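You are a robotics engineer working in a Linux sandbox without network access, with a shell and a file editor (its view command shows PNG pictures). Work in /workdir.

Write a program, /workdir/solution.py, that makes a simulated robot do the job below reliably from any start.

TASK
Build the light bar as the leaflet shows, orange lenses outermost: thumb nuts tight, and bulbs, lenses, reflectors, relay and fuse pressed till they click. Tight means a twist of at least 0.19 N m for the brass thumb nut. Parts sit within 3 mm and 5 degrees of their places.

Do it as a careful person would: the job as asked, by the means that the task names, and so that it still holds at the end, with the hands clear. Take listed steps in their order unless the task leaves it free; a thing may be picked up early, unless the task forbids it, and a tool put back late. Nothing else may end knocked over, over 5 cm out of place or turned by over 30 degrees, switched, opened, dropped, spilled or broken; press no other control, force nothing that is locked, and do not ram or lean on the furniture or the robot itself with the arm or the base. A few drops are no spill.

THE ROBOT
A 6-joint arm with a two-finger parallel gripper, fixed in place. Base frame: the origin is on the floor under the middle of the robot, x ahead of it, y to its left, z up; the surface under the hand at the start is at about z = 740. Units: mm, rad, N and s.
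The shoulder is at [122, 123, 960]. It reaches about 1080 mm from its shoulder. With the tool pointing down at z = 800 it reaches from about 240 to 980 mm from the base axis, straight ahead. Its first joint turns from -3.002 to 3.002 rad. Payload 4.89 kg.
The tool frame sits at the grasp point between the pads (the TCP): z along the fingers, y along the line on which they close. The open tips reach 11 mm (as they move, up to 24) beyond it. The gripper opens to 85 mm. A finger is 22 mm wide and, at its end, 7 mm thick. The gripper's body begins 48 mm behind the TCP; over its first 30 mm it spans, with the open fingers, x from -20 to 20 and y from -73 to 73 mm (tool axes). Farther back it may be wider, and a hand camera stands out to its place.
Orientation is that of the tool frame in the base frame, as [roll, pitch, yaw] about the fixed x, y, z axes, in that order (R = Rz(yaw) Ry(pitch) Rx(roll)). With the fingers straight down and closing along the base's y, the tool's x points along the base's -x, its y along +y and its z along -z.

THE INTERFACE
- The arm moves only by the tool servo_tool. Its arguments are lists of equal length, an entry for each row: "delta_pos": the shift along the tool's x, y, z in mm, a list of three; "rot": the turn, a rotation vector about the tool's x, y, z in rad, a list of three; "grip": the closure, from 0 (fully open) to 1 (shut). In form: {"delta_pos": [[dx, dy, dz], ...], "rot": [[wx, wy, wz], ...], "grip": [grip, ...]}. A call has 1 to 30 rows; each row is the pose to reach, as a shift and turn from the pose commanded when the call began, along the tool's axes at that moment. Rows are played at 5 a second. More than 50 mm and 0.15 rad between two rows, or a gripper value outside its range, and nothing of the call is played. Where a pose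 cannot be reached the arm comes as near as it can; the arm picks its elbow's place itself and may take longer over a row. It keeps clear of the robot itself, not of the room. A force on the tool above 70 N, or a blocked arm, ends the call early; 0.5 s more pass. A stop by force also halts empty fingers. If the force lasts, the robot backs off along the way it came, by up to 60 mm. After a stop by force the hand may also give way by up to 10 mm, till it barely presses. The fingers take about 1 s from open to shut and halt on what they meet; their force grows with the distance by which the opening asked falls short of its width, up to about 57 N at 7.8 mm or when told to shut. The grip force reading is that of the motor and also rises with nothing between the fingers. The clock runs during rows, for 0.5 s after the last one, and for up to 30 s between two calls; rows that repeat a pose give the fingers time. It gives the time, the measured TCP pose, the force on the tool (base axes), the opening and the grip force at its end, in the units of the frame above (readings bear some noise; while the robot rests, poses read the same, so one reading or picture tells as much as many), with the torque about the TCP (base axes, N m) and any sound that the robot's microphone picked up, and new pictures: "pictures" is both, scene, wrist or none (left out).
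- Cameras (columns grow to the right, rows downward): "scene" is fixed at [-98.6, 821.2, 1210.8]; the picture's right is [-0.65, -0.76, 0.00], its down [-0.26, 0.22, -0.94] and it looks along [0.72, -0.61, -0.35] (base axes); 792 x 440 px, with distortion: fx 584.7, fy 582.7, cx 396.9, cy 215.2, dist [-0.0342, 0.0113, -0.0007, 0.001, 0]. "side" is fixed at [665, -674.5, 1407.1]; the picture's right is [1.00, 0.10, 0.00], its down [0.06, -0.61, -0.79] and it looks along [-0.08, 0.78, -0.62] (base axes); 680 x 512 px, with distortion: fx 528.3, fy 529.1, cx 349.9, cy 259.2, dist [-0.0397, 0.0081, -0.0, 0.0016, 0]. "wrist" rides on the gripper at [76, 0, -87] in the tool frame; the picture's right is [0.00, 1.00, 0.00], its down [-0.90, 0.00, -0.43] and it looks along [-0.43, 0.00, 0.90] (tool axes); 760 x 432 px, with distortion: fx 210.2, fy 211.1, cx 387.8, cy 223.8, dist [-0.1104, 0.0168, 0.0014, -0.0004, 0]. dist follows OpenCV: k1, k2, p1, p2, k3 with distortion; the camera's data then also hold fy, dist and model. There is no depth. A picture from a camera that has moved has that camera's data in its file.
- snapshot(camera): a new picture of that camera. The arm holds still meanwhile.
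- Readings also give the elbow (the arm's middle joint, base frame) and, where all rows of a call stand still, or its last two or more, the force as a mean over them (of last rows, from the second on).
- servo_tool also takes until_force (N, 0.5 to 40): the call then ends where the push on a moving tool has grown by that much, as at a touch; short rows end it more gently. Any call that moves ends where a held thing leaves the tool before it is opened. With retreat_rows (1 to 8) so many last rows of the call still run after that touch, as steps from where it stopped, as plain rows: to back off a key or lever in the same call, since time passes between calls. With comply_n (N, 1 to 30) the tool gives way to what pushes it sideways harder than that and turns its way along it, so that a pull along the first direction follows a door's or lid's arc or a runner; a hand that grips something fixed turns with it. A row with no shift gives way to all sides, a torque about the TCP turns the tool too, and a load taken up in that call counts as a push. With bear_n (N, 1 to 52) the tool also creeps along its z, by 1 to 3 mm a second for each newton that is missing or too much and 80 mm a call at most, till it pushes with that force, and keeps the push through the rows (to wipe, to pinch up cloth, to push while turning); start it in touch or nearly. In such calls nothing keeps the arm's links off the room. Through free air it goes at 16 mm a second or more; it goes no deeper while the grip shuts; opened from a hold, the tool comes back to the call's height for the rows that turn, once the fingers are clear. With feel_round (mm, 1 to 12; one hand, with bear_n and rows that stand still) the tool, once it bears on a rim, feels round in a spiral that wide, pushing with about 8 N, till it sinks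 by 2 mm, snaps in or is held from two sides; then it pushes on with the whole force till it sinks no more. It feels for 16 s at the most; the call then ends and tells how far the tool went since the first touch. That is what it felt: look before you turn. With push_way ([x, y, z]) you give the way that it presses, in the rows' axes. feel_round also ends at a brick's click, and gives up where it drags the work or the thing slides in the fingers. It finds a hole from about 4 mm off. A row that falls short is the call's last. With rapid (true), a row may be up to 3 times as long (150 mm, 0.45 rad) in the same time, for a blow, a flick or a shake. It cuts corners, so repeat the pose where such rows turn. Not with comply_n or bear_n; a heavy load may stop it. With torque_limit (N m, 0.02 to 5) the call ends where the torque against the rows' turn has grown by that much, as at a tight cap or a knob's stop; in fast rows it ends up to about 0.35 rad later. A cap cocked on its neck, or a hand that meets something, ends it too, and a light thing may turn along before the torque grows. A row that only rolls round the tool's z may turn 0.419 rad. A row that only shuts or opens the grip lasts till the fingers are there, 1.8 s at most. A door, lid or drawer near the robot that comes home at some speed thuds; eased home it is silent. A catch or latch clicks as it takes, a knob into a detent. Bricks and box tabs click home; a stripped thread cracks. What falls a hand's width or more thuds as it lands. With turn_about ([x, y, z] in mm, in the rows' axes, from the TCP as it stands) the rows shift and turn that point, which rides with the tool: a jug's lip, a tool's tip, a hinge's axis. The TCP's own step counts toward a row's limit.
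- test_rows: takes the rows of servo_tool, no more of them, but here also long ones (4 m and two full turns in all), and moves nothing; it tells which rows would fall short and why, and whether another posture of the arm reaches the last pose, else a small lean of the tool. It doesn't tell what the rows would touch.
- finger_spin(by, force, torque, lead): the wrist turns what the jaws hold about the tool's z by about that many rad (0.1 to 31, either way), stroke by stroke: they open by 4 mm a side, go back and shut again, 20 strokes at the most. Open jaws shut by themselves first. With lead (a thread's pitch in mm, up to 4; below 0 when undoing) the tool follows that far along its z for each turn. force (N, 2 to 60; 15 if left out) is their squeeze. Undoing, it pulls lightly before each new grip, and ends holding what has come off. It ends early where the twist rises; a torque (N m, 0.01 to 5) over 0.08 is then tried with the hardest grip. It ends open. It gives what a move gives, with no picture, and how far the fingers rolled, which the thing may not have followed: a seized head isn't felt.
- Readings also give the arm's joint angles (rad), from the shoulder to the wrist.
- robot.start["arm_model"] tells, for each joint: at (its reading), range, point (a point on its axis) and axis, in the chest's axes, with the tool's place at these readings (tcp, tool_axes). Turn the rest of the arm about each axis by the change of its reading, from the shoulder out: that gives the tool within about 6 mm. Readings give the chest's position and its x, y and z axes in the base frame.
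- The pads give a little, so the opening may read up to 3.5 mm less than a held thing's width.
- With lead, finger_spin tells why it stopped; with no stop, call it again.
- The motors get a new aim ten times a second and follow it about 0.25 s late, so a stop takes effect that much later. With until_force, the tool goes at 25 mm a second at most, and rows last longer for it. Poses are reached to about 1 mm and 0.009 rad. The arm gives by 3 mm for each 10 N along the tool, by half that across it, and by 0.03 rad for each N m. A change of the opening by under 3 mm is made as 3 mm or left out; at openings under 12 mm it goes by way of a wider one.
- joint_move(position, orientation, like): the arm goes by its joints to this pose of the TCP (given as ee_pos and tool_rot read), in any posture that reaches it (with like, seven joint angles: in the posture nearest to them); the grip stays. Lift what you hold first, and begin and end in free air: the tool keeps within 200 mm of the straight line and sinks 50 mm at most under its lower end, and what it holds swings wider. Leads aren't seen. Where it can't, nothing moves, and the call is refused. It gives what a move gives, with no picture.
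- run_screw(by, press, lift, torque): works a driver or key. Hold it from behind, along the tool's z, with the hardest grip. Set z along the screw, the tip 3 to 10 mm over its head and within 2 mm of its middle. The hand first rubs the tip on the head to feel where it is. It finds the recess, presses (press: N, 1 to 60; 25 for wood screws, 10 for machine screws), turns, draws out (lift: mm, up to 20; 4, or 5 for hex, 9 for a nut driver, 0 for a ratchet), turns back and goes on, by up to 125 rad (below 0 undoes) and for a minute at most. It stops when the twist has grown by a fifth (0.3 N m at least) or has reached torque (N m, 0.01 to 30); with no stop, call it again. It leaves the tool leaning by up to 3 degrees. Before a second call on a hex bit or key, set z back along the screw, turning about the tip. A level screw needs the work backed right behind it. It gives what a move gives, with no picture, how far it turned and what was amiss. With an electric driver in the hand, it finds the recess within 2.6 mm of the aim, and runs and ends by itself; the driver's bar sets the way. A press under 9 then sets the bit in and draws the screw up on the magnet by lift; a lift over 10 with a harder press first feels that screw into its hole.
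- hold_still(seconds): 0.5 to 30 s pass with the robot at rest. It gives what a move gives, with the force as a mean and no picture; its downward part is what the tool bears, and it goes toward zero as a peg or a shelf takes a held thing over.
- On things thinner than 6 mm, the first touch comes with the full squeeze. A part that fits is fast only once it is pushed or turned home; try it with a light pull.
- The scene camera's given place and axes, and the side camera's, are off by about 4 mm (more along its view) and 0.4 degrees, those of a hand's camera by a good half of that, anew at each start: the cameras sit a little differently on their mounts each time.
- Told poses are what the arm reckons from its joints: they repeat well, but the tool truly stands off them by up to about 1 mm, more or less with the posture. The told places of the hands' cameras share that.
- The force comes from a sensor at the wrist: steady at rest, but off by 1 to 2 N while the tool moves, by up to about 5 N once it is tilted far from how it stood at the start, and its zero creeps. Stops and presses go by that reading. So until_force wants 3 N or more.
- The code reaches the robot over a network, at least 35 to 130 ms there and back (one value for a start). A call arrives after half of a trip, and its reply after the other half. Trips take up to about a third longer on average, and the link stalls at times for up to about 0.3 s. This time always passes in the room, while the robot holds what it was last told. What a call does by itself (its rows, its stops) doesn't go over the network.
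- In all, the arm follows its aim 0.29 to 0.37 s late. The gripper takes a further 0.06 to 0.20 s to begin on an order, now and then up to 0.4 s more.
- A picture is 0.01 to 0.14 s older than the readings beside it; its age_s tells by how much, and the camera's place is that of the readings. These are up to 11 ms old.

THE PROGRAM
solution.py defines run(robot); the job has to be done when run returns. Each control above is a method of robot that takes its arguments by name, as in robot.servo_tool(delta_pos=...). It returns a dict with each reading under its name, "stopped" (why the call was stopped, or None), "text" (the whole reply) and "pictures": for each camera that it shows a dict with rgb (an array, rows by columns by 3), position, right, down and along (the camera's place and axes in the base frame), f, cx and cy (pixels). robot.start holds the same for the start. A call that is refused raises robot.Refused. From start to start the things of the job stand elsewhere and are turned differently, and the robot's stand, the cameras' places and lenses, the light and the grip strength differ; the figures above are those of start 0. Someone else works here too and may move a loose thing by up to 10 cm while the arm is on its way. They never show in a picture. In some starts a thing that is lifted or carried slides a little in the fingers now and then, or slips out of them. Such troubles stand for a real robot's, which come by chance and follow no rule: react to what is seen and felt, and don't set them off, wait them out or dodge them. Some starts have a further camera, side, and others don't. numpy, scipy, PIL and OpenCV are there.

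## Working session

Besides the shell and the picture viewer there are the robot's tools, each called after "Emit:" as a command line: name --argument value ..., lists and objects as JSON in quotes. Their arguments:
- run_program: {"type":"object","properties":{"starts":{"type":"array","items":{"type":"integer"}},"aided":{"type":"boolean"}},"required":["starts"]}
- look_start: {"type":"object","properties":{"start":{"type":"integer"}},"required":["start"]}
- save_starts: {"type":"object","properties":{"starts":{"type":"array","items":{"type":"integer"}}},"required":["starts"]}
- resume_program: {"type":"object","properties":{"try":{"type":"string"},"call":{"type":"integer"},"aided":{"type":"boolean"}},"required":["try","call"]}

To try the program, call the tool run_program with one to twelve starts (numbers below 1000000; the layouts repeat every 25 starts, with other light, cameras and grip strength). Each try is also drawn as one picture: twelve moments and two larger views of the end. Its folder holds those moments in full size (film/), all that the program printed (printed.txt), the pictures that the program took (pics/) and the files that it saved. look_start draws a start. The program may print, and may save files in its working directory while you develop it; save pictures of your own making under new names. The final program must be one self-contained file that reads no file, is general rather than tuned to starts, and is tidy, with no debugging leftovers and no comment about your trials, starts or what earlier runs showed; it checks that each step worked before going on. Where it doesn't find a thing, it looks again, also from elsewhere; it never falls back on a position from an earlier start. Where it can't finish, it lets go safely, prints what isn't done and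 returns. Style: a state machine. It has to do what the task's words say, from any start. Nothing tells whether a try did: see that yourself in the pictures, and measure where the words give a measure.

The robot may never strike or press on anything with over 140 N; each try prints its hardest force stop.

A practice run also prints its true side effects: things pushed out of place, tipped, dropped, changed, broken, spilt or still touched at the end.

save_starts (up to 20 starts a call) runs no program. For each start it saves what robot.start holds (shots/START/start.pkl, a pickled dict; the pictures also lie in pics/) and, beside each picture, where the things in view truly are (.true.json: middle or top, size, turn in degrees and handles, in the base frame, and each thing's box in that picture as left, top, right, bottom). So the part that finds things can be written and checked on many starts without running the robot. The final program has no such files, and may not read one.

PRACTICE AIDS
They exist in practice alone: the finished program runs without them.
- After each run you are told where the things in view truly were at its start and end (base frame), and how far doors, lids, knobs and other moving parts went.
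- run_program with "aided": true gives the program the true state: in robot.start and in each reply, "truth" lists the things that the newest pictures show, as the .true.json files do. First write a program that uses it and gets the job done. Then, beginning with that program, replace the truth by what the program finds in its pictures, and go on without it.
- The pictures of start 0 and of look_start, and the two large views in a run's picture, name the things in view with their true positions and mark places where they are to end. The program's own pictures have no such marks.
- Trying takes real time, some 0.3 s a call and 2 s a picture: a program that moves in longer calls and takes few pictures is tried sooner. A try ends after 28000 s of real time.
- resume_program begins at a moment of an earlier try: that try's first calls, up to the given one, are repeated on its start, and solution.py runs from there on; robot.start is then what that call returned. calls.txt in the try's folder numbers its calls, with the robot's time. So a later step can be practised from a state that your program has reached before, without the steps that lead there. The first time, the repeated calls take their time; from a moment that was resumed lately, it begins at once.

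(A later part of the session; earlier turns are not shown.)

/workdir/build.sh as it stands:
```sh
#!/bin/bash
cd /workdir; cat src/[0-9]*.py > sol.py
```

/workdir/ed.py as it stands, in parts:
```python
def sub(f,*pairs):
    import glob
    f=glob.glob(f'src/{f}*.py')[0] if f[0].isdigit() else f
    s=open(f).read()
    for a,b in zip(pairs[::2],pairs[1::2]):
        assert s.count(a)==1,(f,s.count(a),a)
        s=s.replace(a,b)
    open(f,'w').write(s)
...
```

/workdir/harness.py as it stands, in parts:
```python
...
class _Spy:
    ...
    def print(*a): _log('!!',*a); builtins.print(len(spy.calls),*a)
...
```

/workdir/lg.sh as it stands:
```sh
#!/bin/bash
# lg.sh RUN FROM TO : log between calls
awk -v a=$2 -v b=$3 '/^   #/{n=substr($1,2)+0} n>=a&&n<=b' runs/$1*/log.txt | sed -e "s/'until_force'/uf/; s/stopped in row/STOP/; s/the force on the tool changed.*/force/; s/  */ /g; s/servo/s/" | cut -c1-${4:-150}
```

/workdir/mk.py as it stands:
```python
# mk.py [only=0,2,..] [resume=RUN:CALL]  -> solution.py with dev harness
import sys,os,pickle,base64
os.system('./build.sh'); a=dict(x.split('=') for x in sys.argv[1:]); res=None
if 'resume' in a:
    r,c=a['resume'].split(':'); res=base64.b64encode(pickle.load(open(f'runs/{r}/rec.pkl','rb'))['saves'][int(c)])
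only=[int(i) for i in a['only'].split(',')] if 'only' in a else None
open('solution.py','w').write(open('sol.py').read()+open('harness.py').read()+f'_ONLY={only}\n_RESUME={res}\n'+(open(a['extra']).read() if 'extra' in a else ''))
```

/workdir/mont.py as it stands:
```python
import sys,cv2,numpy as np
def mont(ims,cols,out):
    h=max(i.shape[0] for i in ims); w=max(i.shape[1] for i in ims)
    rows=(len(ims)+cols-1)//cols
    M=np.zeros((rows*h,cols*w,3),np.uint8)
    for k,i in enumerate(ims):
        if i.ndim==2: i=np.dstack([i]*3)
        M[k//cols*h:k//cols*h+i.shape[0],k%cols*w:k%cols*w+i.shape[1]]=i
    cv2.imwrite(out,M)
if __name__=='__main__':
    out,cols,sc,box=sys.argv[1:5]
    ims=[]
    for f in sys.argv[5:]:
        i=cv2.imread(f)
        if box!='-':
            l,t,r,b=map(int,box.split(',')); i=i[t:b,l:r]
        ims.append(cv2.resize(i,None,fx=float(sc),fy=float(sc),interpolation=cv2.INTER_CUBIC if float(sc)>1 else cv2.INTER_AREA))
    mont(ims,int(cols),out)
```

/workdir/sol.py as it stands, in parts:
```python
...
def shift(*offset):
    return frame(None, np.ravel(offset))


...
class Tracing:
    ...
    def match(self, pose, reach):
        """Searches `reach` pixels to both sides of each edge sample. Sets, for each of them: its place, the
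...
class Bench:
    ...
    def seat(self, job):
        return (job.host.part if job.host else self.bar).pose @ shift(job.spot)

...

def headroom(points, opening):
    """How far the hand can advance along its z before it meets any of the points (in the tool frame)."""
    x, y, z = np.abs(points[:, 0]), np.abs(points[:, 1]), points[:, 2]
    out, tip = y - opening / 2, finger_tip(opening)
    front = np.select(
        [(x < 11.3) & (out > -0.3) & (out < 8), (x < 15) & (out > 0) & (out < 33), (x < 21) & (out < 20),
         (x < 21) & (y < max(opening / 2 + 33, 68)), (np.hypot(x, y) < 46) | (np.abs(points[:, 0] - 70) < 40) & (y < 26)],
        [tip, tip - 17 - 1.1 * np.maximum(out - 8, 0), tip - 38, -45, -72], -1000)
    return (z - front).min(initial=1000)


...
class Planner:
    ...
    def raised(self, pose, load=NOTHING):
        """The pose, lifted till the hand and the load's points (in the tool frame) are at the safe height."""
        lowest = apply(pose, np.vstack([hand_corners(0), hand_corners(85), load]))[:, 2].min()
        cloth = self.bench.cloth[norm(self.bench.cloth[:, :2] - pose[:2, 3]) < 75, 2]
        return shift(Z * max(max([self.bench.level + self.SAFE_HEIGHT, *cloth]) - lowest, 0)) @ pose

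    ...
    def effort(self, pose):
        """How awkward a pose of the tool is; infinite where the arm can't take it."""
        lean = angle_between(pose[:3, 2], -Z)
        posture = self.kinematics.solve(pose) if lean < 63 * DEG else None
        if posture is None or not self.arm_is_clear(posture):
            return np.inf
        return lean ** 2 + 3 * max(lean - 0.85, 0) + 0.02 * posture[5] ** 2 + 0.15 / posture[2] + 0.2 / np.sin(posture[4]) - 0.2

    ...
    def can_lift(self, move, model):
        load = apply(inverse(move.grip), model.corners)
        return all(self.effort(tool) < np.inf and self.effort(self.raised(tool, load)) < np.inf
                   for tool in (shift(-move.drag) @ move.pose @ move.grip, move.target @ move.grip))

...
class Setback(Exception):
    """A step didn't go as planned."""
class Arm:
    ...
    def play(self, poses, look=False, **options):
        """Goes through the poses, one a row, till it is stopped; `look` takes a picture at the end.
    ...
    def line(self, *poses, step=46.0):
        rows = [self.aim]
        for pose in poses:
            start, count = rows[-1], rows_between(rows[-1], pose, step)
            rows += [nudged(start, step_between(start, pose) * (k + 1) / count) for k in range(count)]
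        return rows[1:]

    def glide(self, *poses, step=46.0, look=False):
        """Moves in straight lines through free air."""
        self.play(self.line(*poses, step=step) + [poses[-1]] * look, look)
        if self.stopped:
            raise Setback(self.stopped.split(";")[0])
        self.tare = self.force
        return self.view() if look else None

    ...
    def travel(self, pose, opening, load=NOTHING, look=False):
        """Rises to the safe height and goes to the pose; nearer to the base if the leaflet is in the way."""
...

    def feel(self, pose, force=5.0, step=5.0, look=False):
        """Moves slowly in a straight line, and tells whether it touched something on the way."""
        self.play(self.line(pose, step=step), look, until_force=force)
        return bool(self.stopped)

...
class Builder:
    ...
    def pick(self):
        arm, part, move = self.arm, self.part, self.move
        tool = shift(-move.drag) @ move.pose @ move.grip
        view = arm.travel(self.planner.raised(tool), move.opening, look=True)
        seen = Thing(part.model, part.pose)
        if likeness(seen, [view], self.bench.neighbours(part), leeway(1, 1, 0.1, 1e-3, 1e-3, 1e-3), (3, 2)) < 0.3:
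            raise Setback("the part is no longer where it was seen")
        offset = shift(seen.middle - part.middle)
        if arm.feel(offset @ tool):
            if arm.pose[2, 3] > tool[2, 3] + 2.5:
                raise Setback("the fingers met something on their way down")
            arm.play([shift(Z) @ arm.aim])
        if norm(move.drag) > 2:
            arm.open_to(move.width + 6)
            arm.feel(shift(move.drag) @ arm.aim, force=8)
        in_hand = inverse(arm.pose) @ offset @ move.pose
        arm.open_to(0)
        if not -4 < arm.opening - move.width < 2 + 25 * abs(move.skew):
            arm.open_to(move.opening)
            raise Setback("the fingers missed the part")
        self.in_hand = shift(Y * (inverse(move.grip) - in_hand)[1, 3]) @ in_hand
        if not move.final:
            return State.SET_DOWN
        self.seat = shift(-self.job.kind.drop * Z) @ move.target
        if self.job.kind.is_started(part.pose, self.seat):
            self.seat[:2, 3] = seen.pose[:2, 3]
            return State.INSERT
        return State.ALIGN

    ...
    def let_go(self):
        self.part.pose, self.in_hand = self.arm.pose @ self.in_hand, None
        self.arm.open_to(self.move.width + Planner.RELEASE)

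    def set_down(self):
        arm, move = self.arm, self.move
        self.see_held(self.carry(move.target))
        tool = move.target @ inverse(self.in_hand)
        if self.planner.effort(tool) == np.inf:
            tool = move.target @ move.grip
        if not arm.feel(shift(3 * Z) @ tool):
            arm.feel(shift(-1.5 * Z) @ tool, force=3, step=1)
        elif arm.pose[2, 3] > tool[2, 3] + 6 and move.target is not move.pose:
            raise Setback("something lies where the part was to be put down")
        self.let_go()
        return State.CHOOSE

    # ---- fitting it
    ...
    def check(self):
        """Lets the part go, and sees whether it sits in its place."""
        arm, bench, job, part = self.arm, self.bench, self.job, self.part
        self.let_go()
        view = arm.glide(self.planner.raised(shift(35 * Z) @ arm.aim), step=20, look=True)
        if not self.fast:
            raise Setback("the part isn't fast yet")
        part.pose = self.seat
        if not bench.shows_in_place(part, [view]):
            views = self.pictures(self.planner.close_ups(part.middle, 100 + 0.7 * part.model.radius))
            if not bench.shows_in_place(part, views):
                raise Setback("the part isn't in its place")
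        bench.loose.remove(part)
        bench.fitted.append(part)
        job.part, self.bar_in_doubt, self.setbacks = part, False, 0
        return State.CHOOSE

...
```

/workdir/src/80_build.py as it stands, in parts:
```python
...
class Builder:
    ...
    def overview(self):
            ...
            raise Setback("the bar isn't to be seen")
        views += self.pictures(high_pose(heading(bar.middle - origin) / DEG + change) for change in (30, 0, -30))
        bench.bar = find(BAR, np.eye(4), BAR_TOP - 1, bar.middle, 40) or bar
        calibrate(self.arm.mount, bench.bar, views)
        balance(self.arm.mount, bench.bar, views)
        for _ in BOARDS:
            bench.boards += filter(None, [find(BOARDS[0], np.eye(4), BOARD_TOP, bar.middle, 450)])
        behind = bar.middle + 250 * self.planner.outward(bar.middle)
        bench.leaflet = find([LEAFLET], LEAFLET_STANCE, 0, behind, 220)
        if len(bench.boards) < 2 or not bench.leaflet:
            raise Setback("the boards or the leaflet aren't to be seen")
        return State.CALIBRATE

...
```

```bash
cd /workdir && sed -i 's/find(\[LEAFLET\]/find(LEAFLET/' src/80_build.py && cat t8.py && sed -n '70,200p' dev.py | tail -42 && cat t7.py
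```

```text
import pickle
for s in range(25):
    w=pickle.load(open(f'v/world{s}.pkl','rb')); w['parts']=w['parts'][:4]+[f[:2] for f in pickle.load(open(f'v/found{s}.pkl','rb'))]; pickle.dump(w,open(f'v/world{s}.pkl','wb'))
            if not T: continue
            A=np.vstack([np.hstack([np.einsum('nk,pnk->np',t.slope@th.pose[:3,:3],D[:,t.index]),t.rows(th.middle)]) for t in T]); b=np.concatenate([t.offset for t in T]); w=np.concatenate([t.weight for t in T])
            n=len(keys); N=(A.T*w)@A; r=(A.T*w)@b; N[n:,n:]+=K; Ni=np.linalg.inv(N[n:,n:])
            H+=N[:n,:n]-N[:n,n:]@Ni@N[n:,:n]; g+=r[:n]-N[:n,n:]@Ni@r[n:]
        d=np.linalg.solve(H,g)
        for k,x in zip(keys,d): par[k]+=x*1.3
        print(round(np.mean(sc),3),end=' ')
    sd=np.sqrt(np.diag(np.linalg.inv(H)))
    print(' '.join(f'{k}={v:.2f}({s:.2f})' for (k,v),s in zip(par.items(),sd))); M=build(**par)
    for s in sets: s[0].model=M
    return M
NAMES={GASKET:'gasket',BACK:'back',NUT:'nut',BULB:'bulb',RED_LENS:'red lens',ORANGE_LENS:'orange lens',REFLECTOR:'reflector',RELAY:'relay',FUSE:'fuse'}
def judge(found,truth):
    out=[]
    for M,n in ((NUT,4),(BULB,4),(RED_LENS,2),(ORANGE_LENS,2),(REFLECTOR,2),(RELAY,1),(FUSE,1)):
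        f=[t for t in found if t.model is M]
        e=[min([norm(t.middle-q['centre']) for t in f]+[99]) for q in truth if NAMES[M] in q['name']]
        out.append(f"{NAMES[M][:4]}{'' if len(f)==n else '!!'+str(len(f))} {min([t.likeness for t in f]+[1]):.2f}"+(f' e{max(e):.1f}' if e and max(e)>2 else ''))
    return ' | '.join(out)
INV={v:k for k,v in NAMES.items()}
def world(s):
    w=pickle.load(open(f'v/world{s}.pkl','rb')); b=Bench(); b.bar=Thing(BAR,shift(w['bar'][:3,3])@turn(Z,heading(w['bar'][:3,0]))); b.boards=[Thing(BOARDS[i],shift(0,0,b.level-740)@p) for i,p in w['boards']]; b.leaflet=Thing(LEAFLET,w['leaflet'])
    b.loose=[Thing(INV[n],p) for n,p in w['parts']]
    return b,Planner(Kinematics(pickle.load(open(f'shots/{s}/start.pkl','rb'))),b)
def lean(p): return int(round(angle_between(p[:3,2],-Z)/DEG*(1 if p[2,0]>-.02 else -1)))
class Run:
    """views of a run by call number; state saved at CHOOSE"""
    def __init__(s,name):
        import io
        s.dir=sorted(glob.glob(f'runs/{name}*'))[0]; s.r=pickle.load(open(s.dir+'/rec.pkl','rb')); s.calls=s.r['calls']
        F=sorted(glob.glob(s.dir+'/pics/*_wrist.png'),key=lambda f:int(f.split('/')[-1].split('_')[0]))
        K=[i+1 for i,c in enumerate(s.calls) if 'wrist' in c[2]['pictures']]; s.files=dict(zip(K,F[-len(K):])); s.mount=s.state(max(s.r['saves']))[2] if s.r['saves'] else Mount()
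    def state(s,call):
        import io,sol
        M=[BAR,*BOARDS,LEAFLET,*KINDS,*KINDS.values()]
        class U(pickle.Unpickler):
            def persistent_load(s,p): return M[p[1]] if p[0]=='m' else getattr(sol,p[1])
        return U(io.BytesIO(s.r['saves'][max(k for k in s.r['saves'] if k<=call)])).load()
    def __getitem__(s,k):
        q=s.calls[k-1][2]; p=dict(q['pictures']['wrist'],rgb=cv2.imread(s.files[k])[...,::-1]); return View(p,np.array(q['ee_pos']),q['grip_width'],s.mount)
    def crops(s,ks,X,half,things=(),size=300,cols=4,out='v/o.png'): mont([draw(list(things),s[k],X,half,size) for k in ks],cols,out)
    def whole(s,ks,cols=2,sc=1,out='v/o.png'): mont([cv2.resize(cv2.imread(s.files[k]),None,fx=sc,fy=sc,interpolation=cv2.INTER_AREA) for k in ks],cols,out)
from dev import *
import os
for s in map(int,sys.argv[1:]):
    b,P=world(s); t0=time.time(); out=[]
    for job in leaflet_jobs()[:int(os.environ.get('N',20))]:
        c=sorted([t for t in b.loose if t.model is job.kind.model],key=lambda t:norm(t.middle-b.seat(job)[:3,3]))
        if not c: out.append('none'); continue
        t=c[0]; txt=job.kind.name.split()[-1][:3]
        for k in range(4):
            o,m=P.next_move(t,job)
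            if not m: txt+=f' FAIL{t.middle.round()}{t.pose[:3,2]}'; break
            if not m.final or m.cost>6 or m.skew: txt+=f" {'' if m.final else 'A'}{m.cost:.1f}({lean(m.pose@m.grip)},{lean(m.target@m.grip)},{m.opening-m.width:.0f})"
            o.pose=m.target; txt+=('*' if o is not t else '')+(f's{m.skew/DEG:.0f}' +f'{m.drag}' if m.skew else '')
            if m.final: break
        t.pose=b.seat(job); txt+='' if m and m.final else ' NOFINAL'; job.part=t; b.loose.remove(t); b.fitted.append(t)
        if len(txt)>3: out.append(txt)
    print(s,'; '.join(out),f'{time.time()-t0:.0f}s',flush=True)
```

```bash
cd /workdir && python mk.py only=0,2,4,8,14,16,18,19
```

```text
(no output)
```

Emit:
run_program --starts '[1]' --aided true

```text
start 1: the program ran to its end; ended at 883 s after 389 calls; force stops 0; side effects: none; picture: runs/015_start1/film.png
truly, at the start (base frame, mm): white light bar middle [830.0, 211.0, 760.0], turned -90.0 degrees; black gasket middle [927.0, 580.0, 759.0], turned -86.0 degrees; grey lamp back middle [842.0, 574.0, 756.0], turned -86.0 degrees; black gasket middle [925.0, -135.0, 759.0], turned -90.0 degrees; grey lamp back middle [837.0, -185.0, 757.0], turned -94.0 degrees; brass thumb nut middle [705.0, 609.0, 758.0], turned -2.0 degrees; led bulb middle [643.0, 509.0, 756.0], turned 57.0 degrees; brass thumb nut middle [701.0, 549.0, 758.0], turned 121.0 degrees; led bulb middle [658.0, 564.0, 756.0], turned -11.0 degrees; orange lens middle [761.0, 659.0, 763.0], turned -135.0 degrees; red lens middle [761.0, 569.0, 763.0], turned -86.0 degrees; round reflector middle [766.0, 496.0, 754.0], turned -86.0 degrees; blue relay middle [650.0, 458.0, 763.0], turned -96.0 degrees; brass thumb nut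 middle [588.0, -42.0, 749.0], turned -94.0 degrees; led bulb middle [670.0, -99.0, 756.0], turned 148.0 degrees; brass thumb nut middle [614.0, -250.0, 752.0], turned -2.0 degrees
truly, at the end (base frame, mm): white light bar middle [821.0, 213.0, 760.0], turned -88.0 degrees; black gasket middle [842.0, 353.0, 756.0], turned -88.0 degrees; grey lamp back middle [842.0, 574.0, 757.0], turned -86.0 degrees; black gasket middle [925.0, -135.0, 759.0], turned -90.0 degrees; grey lamp back middle [843.0, 354.0, 765.0], turned 92.0 degrees; brass thumb nut middle [705.0, 609.0, 758.0], turned -2.0 degrees; led bulb middle [843.0, 328.0, 776.0], turned -132.0 degrees; brass thumb nut middle [840.0, 416.0, 777.0], turned 110.0 degrees; led bulb middle [658.0, 566.0, 756.0], turned 76.0 degrees; orange lens middle [844.0, 328.0, 782.0], turned -88.0 degrees; red lens middle [761.0, 569.0, 763.0], turned -86.0 degrees; round reflector middle [766.0, 496.0, 754.0], turned -86.0 degrees; blue relay middle [650.0, 458.0, 763.0], turned -96.0 degrees; brass thumb nut middle [588.0, -42.0, 749.0], turned -94.0 degrees; led bulb middle [670.0, -99.0, 756.0], turned 148.0 degrees; brass thumb nut middle [614.0, -250.0, 752.0], turned -2.0 degrees
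121 left outer bulb: the fingers met something on their way down
127 left outer bulb: the fingers met something on their way down
133 left outer bulb: the fingers met something on their way down
181 left orange lens: the part isn't fast yet
198 left orange lens: the part isn't fast yet
212 left orange lens: the part isn't fast yet
226 left orange lens: the part isn't fast yet
240 left orange lens: the part isn't fast yet
259 left orange lens: the part isn't fast yet
276 left orange lens: the part isn't fast yet
290 left orange lens: the part isn't fast yet
304 left orange lens: the part isn't fast yet
318 left orange lens: the part isn't fast yet
337 left orange lens: the part isn't fast yet
354 left orange lens: the part isn't fast yet
368 left orange lens: the part isn't fast yet
387 left orange lens: the part isn't fast yet
389 Not done: left orange lens, left reflector, relay, fuse
done 4/8 calls 389 real 1945
```

```bash
cd /workdir && ./lg.sh 015 31 118 135 | grep -v "s[0-9]*P \[" 
```

```text
 [('red le', 1.1), ('reflec', 1.0), ('red le', 1.4), ('reflec', 1.2), ('orange', 1.2), ('orange', 1.0), ('relay', 1.0), ('bulb', 1.0), 
INSPECT left gasket @31 real93
 part [926.93 580.05 758.92] z[-0. -0. 1.] 1.56 move 7.2 final=True skew -9 lean 52,52 w56.0 open77 tip[49.17 0. 3.72]
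PICK left gasket @34 real113
 like gasket 1.59 d[-0.06 -0.19 0.1 ] r[ 0.01 -0. 0. ]
 #36 t108 s13 {uf: 5.0} [927.8, 515.3, 773.0] F[-1.8, -1.7, 0.8] Mz-0.12 w77.1 g0.1 
 #37 t110 s1 [927.8, 515.3, 773.1] F[-1.9, -1.5, 0.7] Mz-0.14 w62.4 g0.0 
 #38 t111 s3 {uf: 8} [914.1, 515.1, 772.9] F[-1.4, -1.4, 1.0] Mz-0.09 w62.4 g0.1 
 #39 t113 s1 [913.2, 515.3, 773.3] F[-1.5, -0.8, 0.7] Mz-0.1 w56.3 g52.7 
ALIGN left gasket @39 real129
 #40 t114 s3 {uf: 40} [914.1, 514.8, 786.8] F[-2.4, -0.3, 0.4] Mz-0.23 w56.3 g52.5 
 #41 t116 s3 [914.0, 515.5, 835.0] F[-1.9, -0.8, 0.5] Mz-0.13 w56.3 g52.5 
 held 1.50 d[2.16 2.53 3.16] r[-1.99 -0.21 1.36] at[858.79 355.32 821.83]
 like bar 1.57 d[ 0.22 -0.29 -0. ] r[-0. -0. -0.09]
 #43 t120 s7P {uf: 5.0} [856.9, 282.5, 800.9] F[-1.6, -1.1, 1.0] Mz-0.11 w56.3 g53.1 
 held 1.58 d[-0.09 -0.06 0.1 ] r[-0.19 0.1 -0.1 ] at[856.83 351.49 786.87]
 like bar 1.62 d[ 0.13 -0.07 -0.01] r[-0. -0. 0.09]
 #44 t121 s1 [856.9, 282.6, 798.9] F[-1.6, -1.6, 0.7] Mz-0.11 w56.3 g52.4 
INSERT left gasket @44 real147
 height 28.8
 #45 t123 s12 {uf: 4} [856.8, 282.7, 794.8] F[-2.2, -0.5, 0.6] Mz-0.2 w56.3 g52.2 STOP 5: force
 height 24.7
 #46 t129 s5 {'bear_n': 8, 'feel_round': 3} [855.6, 282.0, 774.8] F[-2.3, -1.3, 1.7] Mz-0.2 w56.3 g51.7 STOP 5: it sank and bears again
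 height 4.8
 #47 t130 s1 {uf: 4} [855.7, 282.1, 774.9] F[-2.4, -1.1, 0.7] Mz-0.21 w56.3 g52.1 
 height 4.9
 seat [856.32 351.11 753.99]
PRESS left gasket @47 real166
 height 4.9
 height 4.9
 height 4.9
CHECK left gasket @47 real166
 #48 t131 s1 [855.7, 282.1, 774.9] F[-2.2, -0.8, 0.8] Mz-0.19 w65.3 g0.0 
 like gasket 1.61 d[-0.65 -0.52 0.35] r[-0. 0.01 0.01]
INSPECT left lamp back @49 real169
 part [ 836.97 -184.77 755.87] z[0. 0. 1.] 1.27 move 2.0 final=True skew 0 lean 0,0 w56.0 open72 tip[0. 0. 0.8]
PICK left lamp back @52 real178
 like lamp back 1.22 d[-0. -0.07 0.03] r[-0.01 0. 0.03]
 #54 t149 s14 {uf: 5.0} [837.1, -184.6, 768.9] F[-0.1, 0.1, 0.1] Mz0.02 w72.0 g0.1 
 #55 t151 s1 [837.1, -184.6, 769.1] F[-0.3, 0.6, 0.2] Mz0.04 w56.0 g52.8 
ALIGN left lamp back @55 real187
 #56 t152 s3 {uf: 40} [837.0, -184.6, 783.5] F[-0.7, 0.8, -1.1] Mz-0.01 w56.0 g52.5 
 #57 t153 s3 [836.9, -184.5, 836.1] F[-0.1, -0.5, -1.0] Mz-0.01 w56.0 g52.8 
 held 1.10 d[ 0.57 -0. -0.31] r[-0.02 -0.03 -0.12] at[856.73 350.42 824.41]
 like bar 1.46 d[-0.19 -0.13 0.01] r[ 0. -0. 0.05]
 #59 t162 s7P {uf: 5.0} [856.6, 350.9, 805.7] F[0.1, -0.1, -0.6] Mz0.02 w56.0 g52.6 
 held 1.16 d[ 0.06 0.02 -0.08] r[-0.06 -0.01 -0.02] at[856.61 350.55 793.09]
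 like bar 1.44 d[0.04 0.11 0.01] r[ 0. -0. -0.01]
 #60 t163 s1 [855.5, 351.2, 802.4] F[-0.1, 0.7, 0.0] Mz0.02 w56.0 g52.9 
INSERT left lamp back @60 real199
 height 24.5
 #61 t166 s13 {uf: 4} [856.1, 351.6, 778.0] F[0.1, -0.4, 2.4] Mz0.05 w56.0 g52.9 
 height 0.1
 seat [856.06 351.11 757.99]
PRESS left lamp back @61 real202
 height 0.1
 height 0.1
 height 0.1
CHECK left lamp back @61 real202
 #62 t167 s1 [856.1, 351.6, 777.1] F[0.4, 0.3, 0.2] Mz0.02 w64.8 g0.1 
 like lamp back 1.19 d[-0.11 -0.05 0.35] r[ 0.2 -0.11 0.19]
INSPECT left outer thumb nut @63 real204
 part [700.59 548.71 757.69] z[-0. 0. 1.] 1.19 move 2.9 final=True skew 0 lean 0,0 w23.6 open40 tip[0. 0. 7.5]
PICK left outer thumb nut @66 real209
 like thumb nut 1.14 d[ 0.03 -0.04 -0. ] r[-0. 0. 0.]
 #68 t180 s12 {uf: 5.0} [701.1, 549.1, 780.7] F[-0.7, -0.3, 0.8] Mz0.02 w39.7 g0.1 
 #69 t182 s1 [701.2, 549.1, 780.8] F[-0.1, 0.2, 0.8] Mz0.02 w23.2 g54.5 
ALIGN left outer thumb nut @69 real214
 #70 t183 s3 {uf: 40} [700.8, 548.9, 794.5] F[-0.6, 0.2, -0.6] Mz0.01 w23.2 g54.9 
 #71 t184 s3 [701.1, 549.0, 844.2] F[-0.3, 0.2, -0.9] Mz0.01 w23.2 g54.5 
 held 0.73 d[ 0.02 -0.02 -0.46] r[ 0.01 -2.11 -0. ] at[856.48 413.01 821.25]
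 like bar 1.33 d[ 0.12 -0.08 -0.01] r[-0. 0. 0.03]
 #73 t188 s6P {uf: 5.0} [857.5, 413.4, 815.8] F[-0.7, 0.3, -0.5] Mz0.02 w23.2 g54.6 
 held 0.65 d[-0.02 -0.01 -0.12] r[ 0. 0.13 -0. ] at[856.13 413.06 793.41]
 like bar 1.42 d[ 0.07 -0.02 -0.01] r[-0. 0. 0.01]
 #74 t189 s1 [857.7, 413.6, 813.8] F[-0.1, 0.2, -0.3] Mz0.04 w23.2 g55.2 
INSERT left outer thumb nut @74 real222
 height 14.4
 #75 t191 s8 {uf: 4} [857.4, 413.6, 805.7] F[0.1, 0.4, -1.8] Mz0.03 w23.2 g55.0 STOP 6: force
 height 6.3
 seat [856.25 413.03 768. ]
RUN_DOWN left outer thumb nut @75 real225
 #76 t193 s7 {'bear_n': 3, 'torque_limit': 0.12} [856.5, 412.8, 805.2] F[-5.0, -1.4, 2.3] Mz0.05 w23.2 g55.5 
 #77 t195 s1 [856.5, 412.8, 805.2] F[0.2, 0.1, 0.3] Mz0.03 w33.3 g0.0 
 height 5.8
 #78 t196 s1 [856.9, 413.2, 803.4] F[0.2, 0.0, 0.1] Mz0.03 w33.3 g0.2 
 #79 t199 s14 [857.4, 413.2, 803.9] F[-0.3, 0.3, 0.3] Mz0.02 w33.3 g0.0 
 #80 t201 s1 [857.4, 413.4, 803.9] F[-0.3, 0.3, 0.0] Mz0.02 w24.0 g30.7 
 #81 t205 s14 {'bear_n': 2, 'torque_limit': 0.12} [857.1, 414.0, 803.0] F[3.5, 3.5, 0.6] Mz0.04 w24.0 g31.1 
 #82 t206 s1 [857.1, 414.0, 803.0] F[-0.6, -0.4, 0.6] Mz0.02 w33.9 g0.0 
 height 4.9
 #83 t207 s1 [856.4, 412.9, 804.0] F[-0.2, 0.3, 0.0] Mz-0.01 w33.9 g0.1 
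 #84 t211 s14 [856.4, 412.8, 803.6] F[0.2, 0.4, -0.1] Mz0.0 w33.9 g0.0 
 #85 t212 s1 [856.4, 413.2, 803.8] F[2.5, 3.6, 0.0] Mz0.0 w24.0 g31.3 
 #86 t216 s14 {'bear_n': 2, 'torque_limit': 0.12} [856.4, 413.5, 803.1] F[3.2, 3.3, 1.5] Mz0.04 w24.0 g30.9 
 #87 t217 s1 [856.4, 413.5, 803.1] F[0.1, -0.2, 0.2] Mz0.0 w33.9 g0.0 
 height 4.2
 #88 t221 s14 [856.0, 413.1, 802.2] F[0.1, 0.1, 0.4] Mz0.01 w33.9 g0.1 
 #89 t222 s1 [856.0, 413.5, 802.6] F[-2.5, 1.4, 1.0] Mz-0.02 w23.7 g26.6 
 #90 t227 s14 {'bear_n': 2, 'torque_limit': 0.12} [856.0, 413.4, 801.7] F[0.0, 0.5, 2.2] Mz0.02 w23.2 g25.3 
 #91 t228 s1 [855.8, 413.0, 801.0] F[-0.2, 0.2, 0.0] Mz0.02 w33.6 g0.0 
 height 2.6
 #92 t229 s1 [856.6, 412.2, 801.9] F[0.1, 0.3, -0.2] Mz0.01 w33.6 g0.1 
 #93 t232 s14 [856.3, 412.4, 801.4] F[-0.1, -0.2, 0.0] Mz0.02 w33.6 g0.1 
 #94 t234 s1 [856.4, 413.3, 801.5] F[2.7, 2.6, -0.1] Mz0.01 w23.7 g29.7 
 #95 t238 s14 {'bear_n': 2, 'torque_limit': 0.12} [856.2, 413.2, 800.5] F[0.4, 4.3, -0.1] Mz0.03 w23.7 g29.7 
 #96 t239 s1 [856.3, 412.8, 800.0] F[-0.1, 0.4, 0.0] Mz0.01 w33.6 g0.0 
 height 1.8
 #97 t240 s1 [856.3, 412.9, 801.0] F[-0.3, 0.2, 0.0] Mz0.02 w33.6 g0.1 
 #98 t243 s14 [856.3, 412.7, 800.6] F[-0.5, 0.0, 0.3] Mz0.02 w33.6 g0.1 
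 #99 t246 s1 [856.5, 413.3, 801.8] F[2.0, 3.2, 1.7] Mz-0.01 w24.0 g31.7 
 #100 t249 s14 {'bear_n': 2, 'torque_limit': 0.12} [856.3, 413.3, 801.1] F[0.8, 2.4, 3.5] Mz0.04 w24.0 g31.7 
 #101 t251 s1 [856.3, 413.3, 801.0] F[-0.1, 0.1, 0.3] Mz0.01 w33.9 g0.1 
 height 1.5
 #102 t254 s14 [856.3, 413.0, 799.7] F[-0.3, 0.3, 0.4] Mz0.01 w33.9 g0.0 
 #103 t256 s1 [856.2, 413.2, 799.8] F[-0.1, 0.4, 0.2] Mz-0.01 w23.7 g31.3 
 #104 t259 s14 {'bear_n': 2, 'torque_limit': 0.12} [856.3, 413.4, 798.9] F[0.1, 0.4, 0.5] Mz0.03 w23.7 g31.1 
 #105 t260 s1 [856.3, 413.4, 798.8] F[-0.2, 0.1, 0.5] Mz0.01 w33.6 g0.0 
 height 0.6
 #106 t261 s1 [855.7, 412.6, 799.9] F[0.3, 0.2, 0.3] Mz0.0 w33.6 g0.0 
 #107 t265 s14 [855.7, 412.5, 799.5] F[0.1, -0.5, 0.6] Mz0.02 w33.6 g0.1 
 #108 t267 s1 [856.0, 413.4, 799.5] F[-2.6, 1.4, 1.1] Mz0.02 w23.2 g25.8 
 #109 t268 s14 {'bear_n': 2, 'torque_limit': 0.12} [856.5, 413.3, 799.1] F[0.1, -0.4, 0.2] Mz-0.23 w23.2 g27.8 STOP 5: the torque grew 
 height 0.3
 height 0.3
TIGHTEN left outer thumb nut @109 real367
 #110 t269 s1 [856.4, 413.3, 799.0] F[-0.4, 0.1, 0.1] Mz0.01 w33.6 g0.0 
 height 0.2
 #111 t270 s1 [856.5, 413.3, 799.1] F[0.1, 0.0, 0.3] Mz0.01 w33.6 g0.1 
 #112 t272 s1 [856.4, 413.3, 799.1] F[-1.9, -0.4, 2.0] Mz0.02 w23.2 g54.6 
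 #113 t273 s30 {'torque_limit': 0.3} [856.4, 413.4, 799.1] F[-0.8, 0.3, 0.5] Mz-0.28 w23.2 g54.6 STOP 3: the torque grew by the amount 
 #114 t274 s2 [856.3, 413.4, 799.1] F[0.2, -0.1, -0.1] Mz0.37 w23.2 g55.3 
CHECK left outer thumb nut @114 real382
 #115 t275 s1 [856.3, 413.5, 799.1] F[-0.2, -0.3, 0.3] Mz0.02 w32.0 g0.1 
 like thumb nut 1.26 d[-0.03 0.12 0.17] r[0.13 0. 0. ]
INSPECT left outer bulb @116 real387
```

```bash
cd /workdir && ./lg.sh 015 119 200 135 | grep -v "s[0-9]*P \[" | grep -v "like bar" 
```

```text
 part [641.73 510.31 755.62] z[-0.57 -0.82 0. ] 1.91 move 7.0 final=True skew 0 lean -46,52 w13.8 open18 tip[ 0.25 0. 19.99]
PICK left outer bulb @119 real394
 like bulb 1.77 d[-0.01 0. -0.01] r[-0. 0. -0.]
 #121 t289 s16 {uf: 5.0} [621.6, 498.7, 783.9] F[-0.4, -0.2, 0.0] Mz0.02 w18.4 g0.0 STOP 16: force
!! left outer bulb: the fingers met something on their way down
RECOVER left outer bulb @121 real401
INSPECT left outer bulb @121 real401
 #122 t291 s4 [621.4, 498.8, 851.3] F[-0.3, 0.4, -0.9] Mz-0.03 w18.4 g0.1 
 part [641.67 510.69 755.38] z[-0.52 -0.85 0. ] 1.88 move 7.0 final=True skew 0 lean -46,52 w13.8 open18 tip[ 0.25 0. 19.99]
PICK left outer bulb @125 real410
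 like bulb 1.74 d[0.52 0.61 0.01] r[-0. 0. 0.]
 #127 t305 s16 {uf: 5.0} [622.7, 498.9, 784.4] F[-0.8, -0.6, -0.9] Mz0.05 w18.4 g0.1 STOP 16: force
!! left outer bulb: the fingers met something on their way down
RECOVER left outer bulb @127 real418
INSPECT left outer bulb @127 real418
 #128 t306 s4 [622.4, 498.2, 852.2] F[-0.2, 0.6, -0.4] Mz-0.05 w18.4 g0.1 
 part [642.07 510.98 755.5 ] z[-0.5 -0.86 0. ] 2.13 move 7.0 final=True skew 0 lean -46,52 w13.8 open18 tip[ 0.25 0. 19.99]
PICK left outer bulb @131 real427
 like bulb 1.94 d[ 0.47 0.15 -0. ] r[-0. 0. 0.]
 #133 t319 s16 {uf: 5.0} [623.2, 497.5, 783.6] F[-0.5, -0.2, -0.8] Mz0.02 w17.9 g0.0 STOP 16: force
!! left outer bulb: the fingers met something on their way down
RECOVER left outer bulb @133 real434
INSPECT left outer bulb @133 real434
 #134 t320 s4 [623.3, 497.8, 851.5] F[-0.2, 0.0, -0.9] Mz0.01 w17.9 g0.1 
 part [646.11 508.7 755.54] z[-0.51 -0.86 0. ] 1.88 move 2.7 final=False skew 0 lean 7,7 w13.8 open30 tip[-3.85 0. 20.31]
PICK left outer bulb @137 real445
 like bulb 1.58 d[-0.01 0.27 0. ] r[-0. 0. 0.]
 #139 t334 s13 {uf: 5.0} [645.0, 506.2, 776.0] F[0.3, 0.4, 0.6] Mz0.01 w29.6 g0.1 
 #140 t336 s1 [645.0, 506.2, 776.0] F[0.4, -0.1, 0.9] Mz0.02 w13.6 g55.5 
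SET_DOWN left outer bulb @140 real454
 #141 t337 s3 {uf: 40} [644.9, 506.1, 790.6] F[-0.4, -0.1, 0.1] Mz0.01 w13.6 g54.7 
 #142 t338 s3 [644.6, 505.7, 838.9] F[0.3, 0.0, -0.1] Mz-0.01 w13.6 g54.9 
 held 1.17 d[-0.06 0.06 -0.13] r[ 0. 0.03 -0.01] at[655.07 170.21 819.75]
 #144 t344 s14 {uf: 5.0} [652.5, 169.2, 770.7] F[-0.7, 0.3, 0.4] Mz0.03 w13.6 g55.0 
 #145 t346 s5 {uf: 3} [652.5, 169.3, 767.0] F[-0.6, 0.4, 2.1] Mz0.04 w13.6 g54.4 
 #146 t347 s1 [652.6, 169.2, 765.9] F[-0.2, 0.1, 0.5] Mz0.01 w22.4 g0.0 
INSPECT left outer bulb @146 real470
 #147 t349 s4 [652.6, 169.0, 837.3] F[-0.1, 0.0, 0.8] Mz0.0 w22.4 g0.0 
 part [654.97 170.7 746.89] z[-0.93 -0.36 0. ] 1.83 move 6.9 final=True skew 0 lean -37,52 w13.8 open30 tip[ 0.76 0. 20.38]
PICK left outer bulb @150 real478
 like bulb 1.34 d[0.22 0.21 0. ] r[-0. 0. 0.]
 #152 t362 s15 {uf: 5.0} [635.1, 162.9, 766.8] F[-0.8, 0.2, -0.3] Mz-0.02 w29.6 g0.1 
 #153 t364 s1 [635.0, 162.9, 766.8] F[-0.6, 0.1, -0.2] Mz-0.02 w13.6 g54.1 
ALIGN left outer bulb @153 real486
 #154 t365 s3 {uf: 40} [635.2, 162.7, 780.9] F[-0.9, 0.2, -0.7] Mz-0.04 w13.6 g54.7 
 #155 t366 s3 [635.4, 162.8, 838.4] F[-0.3, 0.4, -0.2] Mz-0.02 w13.6 g54.6 
 held 1.22 d[-0.01 0.17 0.17] r[ 0.02 -1.9 0.02] at[855.83 324.25 826.26]
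 like lamp back 1.17 d[-0.04 0.3 0. ] r[ 0. -0. 0.]
 #157 t374 s8P {uf: 5.0} [845.4, 307.1, 811.6] F[-1.2, -0.7, 0.8] Mz-0.01 w13.6 g55.0 
 held 1.10 d[-0.09 0.07 0.06] r[ 0.01 -0.72 0.01] at[855.99 325.08 790.55]
 like lamp back 1.20 d[ 0.08 -0.01 0. ] r[ 0. -0. 0.11]
 #158 t375 s1 [845.3, 307.2, 808.0] F[-1.6, -0.7, 0.7] Mz-0.07 w13.6 g54.9 
INSERT left outer bulb @158 real502
 height 12.1
 #159 t377 s7 {uf: 4} [845.1, 306.9, 797.9] F[-1.4, -0.8, 1.1] Mz-0.05 w13.6 g54.6 STOP 7: force
 #160 t379 s6 {'bear_n': 25} [845.3, 307.0, 796.1] F[-4.9, 0.5, 24.9] Mz-0.03 w13.6 g54.3 heard: snap
 seat [855.61 325.17 761.19]
PRESS left outer bulb @160 real514
CHECK left outer bulb @160 real514
 #161 t381 s1 [845.3, 307.1, 796.1] F[-1.5, -0.7, 1.1] Mz-0.06 w23.2 g0.0 
 like bulb 1.45 d[0.19 1.25 0.03] r[0.01 0.16 0. ]
INSPECT left orange lens @162 real520
 #163 t383 s1 [845.3, 307.4, 834.3] F[-1.5, -0.8, 1.1] Mz-0.07 w23.2 g0.1 
 part [761.43 659.01 764.01] z[ 0. -0. 1.] 1.23 move 2.1 final=True skew 0 lean -14,-15 w48.0 open64 tip[0.94 0. 9.5 ]
PICK left orange lens @166 real529
 like orange lens 1.40 d[-0.12 -0.38 -0.06] r[ 0. 0. -0.]
 #168 t396 s12 {uf: 5.0} [758.4, 655.3, 779.4] F[-0.3, 0.1, 0.6] Mz0.0 w64.0 g0.0 
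 #169 t398 s1 [758.4, 655.2, 779.7] F[-0.1, -0.2, 0.9] Mz0.02 w48.0 g53.4 
ALIGN left orange lens @169 real537
 #170 t400 s3 {uf: 40} [758.3, 655.4, 793.6] F[-0.3, 0.2, -0.7] Mz-0.02 w48.0 g52.8 
 #171 t401 s3 [758.4, 655.7, 841.8] F[-0.7, 0.5, -0.4] Mz-0.02 w48.0 g53.3 
 held 1.51 d[-0.55 -0.03 0.54] r[0.05 0.57 0.03] at[855.94 325.86 826.26]
 like lamp back 1.08 d[-0.04 0.08 -0. ] r[ 0. -0. 0.03]
 #173 t406 s7P {uf: 5.0} [856.5, 320.4, 807.9] F[-0.1, -0.3, 0.7] Mz0.0 w48.0 g52.9 
 held 1.53 d[-0.17 -0.02 0.13] r[ 0.06 -0.09 0.06] at[856.53 325.85 792.04]
 like lamp back 1.15 d[-0.33 0.08 0. ] r[-0. -0. 0.19]
 #174 t407 s1 [856.4, 320.5, 805.8] F[0.2, -0.1, 0.4] Mz0.04 w48.0 g52.8 
INSERT left orange lens @174 real551
 height 6.9
 #175 t409 s4 {uf: 4} [855.7, 319.8, 799.0] F[-0.4, 0.1, 1.4] Mz0.01 w48.0 g53.2 STOP 4: force
 #176 t411 s6 {'bear_n': 25} [856.0, 320.0, 798.6] F[-3.5, -0.1, 21.2] Mz-0.11 w48.0 g53.4 
 height -0.4
 seat [855.88 325.22 768.79]
PRESS left orange lens @176 real562
 #177 t413 s7 {'bear_n': 40} [856.3, 320.1, 798.3] F[-5.6, 0.7, 39.2] Mz0.1 w48.0 g53.5 
 #178 t415 s7 {'bear_n': 52} [856.3, 320.1, 798.0] F[-9.4, -1.5, 51.7] Mz0.06 w48.0 g54.0 
 #179 t420 s22P {'bear_n': 52} [856.4, 319.8, 791.4] F[-9.0, -1.6, 50.5] Mz-0.01 w48.0 g53.3 
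 held 1.42 d[-1.96 0.17 -7.67] r[-0.25 -2.19 0.3 ] at[856.28 325.15 783.51]
 height 0.4
CHECK left orange lens @179 real614
 #180 t422 s1 [856.5, 319.8, 791.5] F[-0.6, -0.8, 0.8] Mz0.0 w56.8 g0.0 
!! left orange lens: the part isn't fast yet
RECOVER left orange lens @181 real636
FIND_BAR left orange lens @181 real636
 #182 t425 s2 [854.8, 320.3, 837.9] F[-0.6, -0.5, 0.0] Mz0.0 w56.8 g0.1 
INSPECT left orange lens @185 real645
 part [855.07 324.8 783.19] z[0.01 0. 1. ] 1.11 move 1.8 final=True skew 0 lean 0,0 w48.0 open64 tip[0. 0. 6.]
PICK left orange lens @188 real651
 like orange lens 1.32 d[ 0.24 -0.05 0.02] r[ 0.03 -0. 0. ]
 #190 t445 s9 {uf: 5.0} [855.4, 324.5, 796.6] F[0.0, 0.3, 0.8] Mz0.02 w64.3 g0.1 
 #191 t447 s1 [855.2, 324.3, 796.7] F[-0.4, -0.1, 0.2] Mz0.01 w48.0 g53.6 
INSERT left orange lens @191 real661
 height 0.2
 #192 t448 s1 {uf: 4} [855.3, 324.4, 796.7] F[-1.0, -0.4, 2.7] Mz0.01 w48.0 g53.5 
 #193 t450 s6 {'bear_n': 25} [855.7, 324.8, 796.4] F[-2.6, -3.3, 22.1] Mz0.07 w48.0 g53.7 
 height -0.1
 seat [855.17 324.76 768.79]
PRESS left orange lens @193 real670
 #194 t452 s7 {'bear_n': 40} [855.7, 324.9, 796.1] F[-11.2, -1.4, 39.7] Mz0.07 w48.0 g53.5 
 #195 t454 s7 {'bear_n': 52} [855.6, 324.9, 795.9] F[-6.7, -1.5, 51.6] Mz0.13 w48.0 g53.5 
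 #196 t459 s22P {'bear_n': 52} [855.6, 324.9, 789.3] F[-5.5, -1.3, 53.2] Mz0.27 w48.0 g53.2 
 held 1.43 d[-0.63 -0.03 -7.75] r[-0.1 -1.68 0.21] at[855.65 325.77 783.66]
 height 0.6
CHECK left orange lens @196 real726
 #197 t461 s1 [855.5, 325.0, 789.4] F[0.1, 0.2, 0.5] Mz0.0 w56.8 g0.0 
!! left orange lens: the part isn't fast yet
RECOVER left orange lens @198 real746
INSPECT left orange lens @198 real746
 #199 t464 s2 [853.5, 323.7, 835.8] F[-1.1, -0.3, 0.0] Mz-0.01 w56.8 g0.1 
```

```bash
cd /workdir && cat ed.py && python - <<'E'
from ed import *
sub('80',"""        part.pose = self.seat
        if not bench""","""        part.pose = bench.seat(job)
        if not bench""")
sub('80',"""        view = arm.travel(self.planner.raised(tool), move.opening, look=True)
""","""        view = arm.travel(self.planner.raised(drawn_back(tool)), move.opening, look=True)
""","""        if arm.feel(offset @ tool):""","""        if arm.feel(offset @ drawn_back(tool), offset @ tool):""")
sub('80',"""            raise Setback("something lies where the part was to be put down")
        self.let_go()
""","""            raise Setback("something lies where the part was to be put down")
        self.let_go()
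        arm.glide(drawn_back(arm.aim), step=10)
""")
sub('70',"""    def feel(self, pose, force=5.0, step=5.0, look=False):
        \"\"\"Moves slowly in a straight line, and tells whether it touched something on the way.\"\"\"
        self.play(self.line(pose, step=step), look, until_force=force)""","""    def feel(self, *poses, force=5.0, step=5.0, look=False):
        \"\"\"Moves slowly in straight lines, and tells whether it touched something on the way.\"\"\"
        self.play(self.line(*poses, step=step), look, until_force=force)""")
sub('65',"""def headroom(points""",'''def drawn_back(tool):
    """Where the fingers set out for a grip: straight over it, or back along them if one is lower than the other."""
    return shift(25 * Z) @ tool if abs(tool[2, 1]) < 0.07 else tool @ shift(-25 * Z)


def headroom(points''')
sub('65',"self.effort(self.raised(tool, load)) < np.inf","self.effort(self.raised(drawn_back(tool), load)) < np.inf")
E
python mk.py
```

```text
def sub(f,*pairs):
    import glob
    f=glob.glob(f'src/{f}*.py')[0] if f[0].isdigit() else f
    s=open(f).read()
    for a,b in zip(pairs[::2],pairs[1::2]):
        assert s.count(a)==1,(f,s.count(a),a)
        s=s.replace(a,b)
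    open(f,'w').write(s)
def between(f,a,b,new):
    import glob
    f=glob.glob(f'src/{f}*.py')[0] if f[0].isdigit() else f
    s=open(f).read(); assert s.count(a)==1,(f,a); i=s.index(a); j=s.index(b,i+1) if b else len(s)
    open(f,'w').write(s[:i]+new+s[j:])
```

Emit:
run_program --starts '[2]' --aided true

```text
start 2: the program ran to its end; ended at 1573 s after 489 calls; force stops 0; side effects: none; picture: runs/016_start2/film.png
truly, at the start (base frame, mm): white light bar middle [664.0, 277.0, 760.0], turned -88.0 degrees; black gasket middle [775.0, 615.0, 759.0], turned -90.0 degrees; grey lamp back middle [690.0, 615.0, 756.0], turned -90.0 degrees; black gasket middle [775.0, -85.0, 759.0], turned -90.0 degrees; grey lamp back middle [690.0, -85.0, 757.0], turned -90.0 degrees; brass thumb nut middle [519.0, 698.0, 758.0], turned 162.0 degrees; led bulb middle [525.0, 651.0, 756.0], turned 118.0 degrees; brass thumb nut middle [535.0, 609.0, 758.0], turned 1.0 degrees; led bulb middle [557.0, 708.0, 756.0], turned 108.0 degrees; orange lens middle [609.0, 688.0, 763.0], turned -90.0 degrees; red lens middle [609.0, 615.0, 763.0], turned -90.0 degrees; round reflector middle [609.0, 542.0, 754.0], turned -90.0 degrees; blue relay middle [456.0, 513.0, 754.0], turned -165.0 degrees; brass thumb nut middle [471.0, -165.0, 750.0], turned 179.0 degrees; led bulb middle [556.0, -152.0, 756.0], turned -6.0 degrees; brass thumb nut middle [447.0, -86.0, 749.0], turned 25.0 degrees
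truly, at the end (base frame, mm): white light bar middle [664.0, 277.0, 760.0], turned -88.0 degrees; black gasket middle [684.0, 418.0, 756.0], turned -88.0 degrees; grey lamp back middle [684.0, 418.0, 765.0], turned -88.0 degrees; black gasket middle [695.0, 138.0, 756.0], turned -88.0 degrees; grey lamp back middle [695.0, 138.0, 765.0], turned -88.0 degrees; brass thumb nut middle [687.0, 356.0, 777.0], turned 122.0 degrees; led bulb middle [683.0, 443.0, 776.0], turned -161.0 degrees; brass thumb nut middle [682.0, 479.0, 777.0], turned -7.0 degrees; led bulb middle [557.0, 708.0, 756.0], turned 108.0 degrees; orange lens middle [609.0, 688.0, 763.0], turned -90.0 degrees; red lens middle [609.0, 615.0, 763.0], turned -90.0 degrees; round reflector middle [609.0, 542.0, 754.0], turned -90.0 degrees; blue relay middle [456.0, 513.0, 754.0], turned -165.0 degrees; brass thumb nut middle [693.0, 200.0, 777.0], turned -151.0 degrees; led bulb middle [556.0, -152.0, 756.0], turned -6.0 degrees; brass thumb nut middle [697.0, 76.0, 777.0], turned -165.0 degrees
79 right lamp back: the fingers met something on their way down
230 right outer thumb nut: something lies where the part was to be put down
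394 left outer bulb: the part isn't fast yet
421 left outer bulb: the part has slid too far in the fingers
449 left inner bulb: no grip reaches the part
452 left inner bulb: no grip reaches the part
455 left inner bulb: no grip reaches the part
458 left inner bulb: no grip reaches the part
461 left inner bulb: no grip reaches the part
464 left inner bulb: no grip reaches the part
467 left inner bulb: no grip reaches the part
470 left inner bulb: no grip reaches the part
473 left inner bulb: no grip reaches the part
476 left inner bulb: no grip reaches the part
479 left inner bulb: no grip reaches the part
482 left inner bulb: no grip reaches the part
485 left inner bulb: no grip reaches the part
488 left inner bulb: no grip reaches the part
489 Not done: left inner bulb, right outer bulb, right inner bulb, left red lens, right red lens, left orange lens, right orange lens, left reflector, right reflector, relay, fuse
done 9/20 calls 489 real 4550
```

```bash
cd /workdir && cat > sm.py <<'E'
# sm.py RUN [from] [to]: one line per attempt
import sys,glob,re
f=sorted(glob.glob(f'runs/{sys.argv[1]}*/log.txt'))[0]; a=int(sys.argv[2]) if len(sys.argv)>2 else 0; b=int(sys.argv[3]) if len(sys.argv)>3 else 1e9
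out=[];n=0
for l in open(f):
    l=re.sub(' +',' ',l.strip()).replace('[ ','[').replace(' ]',']')
    m=re.match(r'#(\d+)',l)
    if m: n=int(m[1])
    if not a<=n<=b: continue
    if l.startswith(('INSPECT','SURVEY','FIND_BAR','FINISH')): out.append('\n'+l.replace('INSPECT ','').replace('thumb ','').replace('left','L').replace('right','R').replace('real','r'))
    elif l.startswith('part'):
        m=re.match(r'part \[(.*?)\] z\[(.*?)\] (\S+) move (\S+) final=(\w)\w+ skew (\S+) lean (\S+) w(\S+) open(\S+)',l)
        out.append(f"{[round(float(x)) for x in m[1].split()]} z{float(m[2].split()[2]):.1f} L{m[3]} {'F' if m[5]=='T' else 'A'}{m[4]}{' sk'+m[6] if m[6] not in('0','-0') else ''} ({m[7]}) +{float(m[9])-float(m[8]):.0f}".replace(', ',','))
    elif l.startswith('held'):
        m=re.match(r'held (\S+) d\[(.*?)\] r\[(.*?)\]',l); N=lambda s:sum(float(x)**2 for x in s.split())**.5
        out.append(f"h{float(m[1]):.1f}"+(f"/{N(m[2]):.1f}/{N(m[3]):.0f}°" if N(m[2])>1 or N(m[3])>2.5 else ''))
    elif l.startswith('!!'): out.append('!!'+l.split(':')[-1][:40])
    elif 'heard' in l: out.append(l.split('heard: ')[1][:12])
    elif 'feel_round' in l: out.append('FR')
print(' '.join(out))
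E
python sm.py 016 0 452
```

```text
SURVEY @11 r38 
L gasket @31 r100 [775,615,760] z1.0 L1.39 F2.3 (-15,-15) +16 h1.4 h1.2 
R gasket @46 r159 [775,-85,759] z1.0 L1.63 F1.9 (7,7) +16 h1.6 h1.5 
L lamp back @60 r202 [690,615,756] z1.0 L1.11 F1.9 (0,0) +16 h0.9 h0.8 
R lamp back @74 r244 [690,-85,756] z1.0 L1.23 F1.8 (0,0) +16 !! the fingers met something on their way  
R lamp back @79 r267 
R lamp back @83 r284 [720,-77,756] z1.0 L1.16 F1.8 (0,0) +16 h1.2 h1.1 
L outer nut @97 r334 [535,609,758] z1.0 L1.12 F2.7 (0,0) +16 h0.4 h0.4 
L inner nut @153 r716 [519,698,758] z1.0 L1.17 F2.7 (0,0) +16 h1.0 h1.0 
R outer nut @206 r992 [447,-86,749] z-1.0 L1.23 A5.8 (60,-30) +16 h0.8 
R outer nut @219 r1050 [510,369,752] z-0.0 L0.91 A4.2 (-45,44) +16 h1.3/3.9/14° !! something lies where the part was to be h0.8 
R outer nut @237 r1104 [511,369,752] z-0.0 L0.90 A4.2 (-45,44) +16 h1.4/3.9/16° 
R outer nut @251 r1137 [516,369,749] z1.0 L1.25 F2.6 (0,0) +16 h1.0 h1.1 
R inner nut @311 r1510 [470,-165,751] z1.0 L1.10 F2.6 (-7,0) +16 h1.0 h1.1 
L outer bulb @362 r1775 [525,651,756] z0.0 L1.64 A3.0 (14,14) +16 h0.7 
L outer bulb @375 r1799 [510,369,747] z-0.0 L1.72 F6.8 (-37,52) +16 h0.9/2.6/14° h1.4/7.6/11° h0.7/2.9/17° !! the part isn't fast yet 
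FIND_BAR L outer bulb @394 r1926 
L outer bulb @398 r1935 [676,455,782] z-0.5 L0.58 A3.8 (-1,30) +16 h0.5/4.9/0° 
L outer bulb @411 r2130 [495,356,747] z-0.0 L1.83 F6.7 (37,-52) +16 h0.6 !! the part has slid too far in the finger h1.3 
FIND_BAR L outer bulb @426 r2154 
L outer bulb @430 r2160 [495,356,747] z-0.0 L1.64 F6.8 (52,-37) +16 h0.8 h0.7 snap 
L inner bulb @445 r2196 !! no grip reaches the part 
L inner bulb @449 r2341 !! no grip reaches the part 
L inner bulb @452 r2505
```

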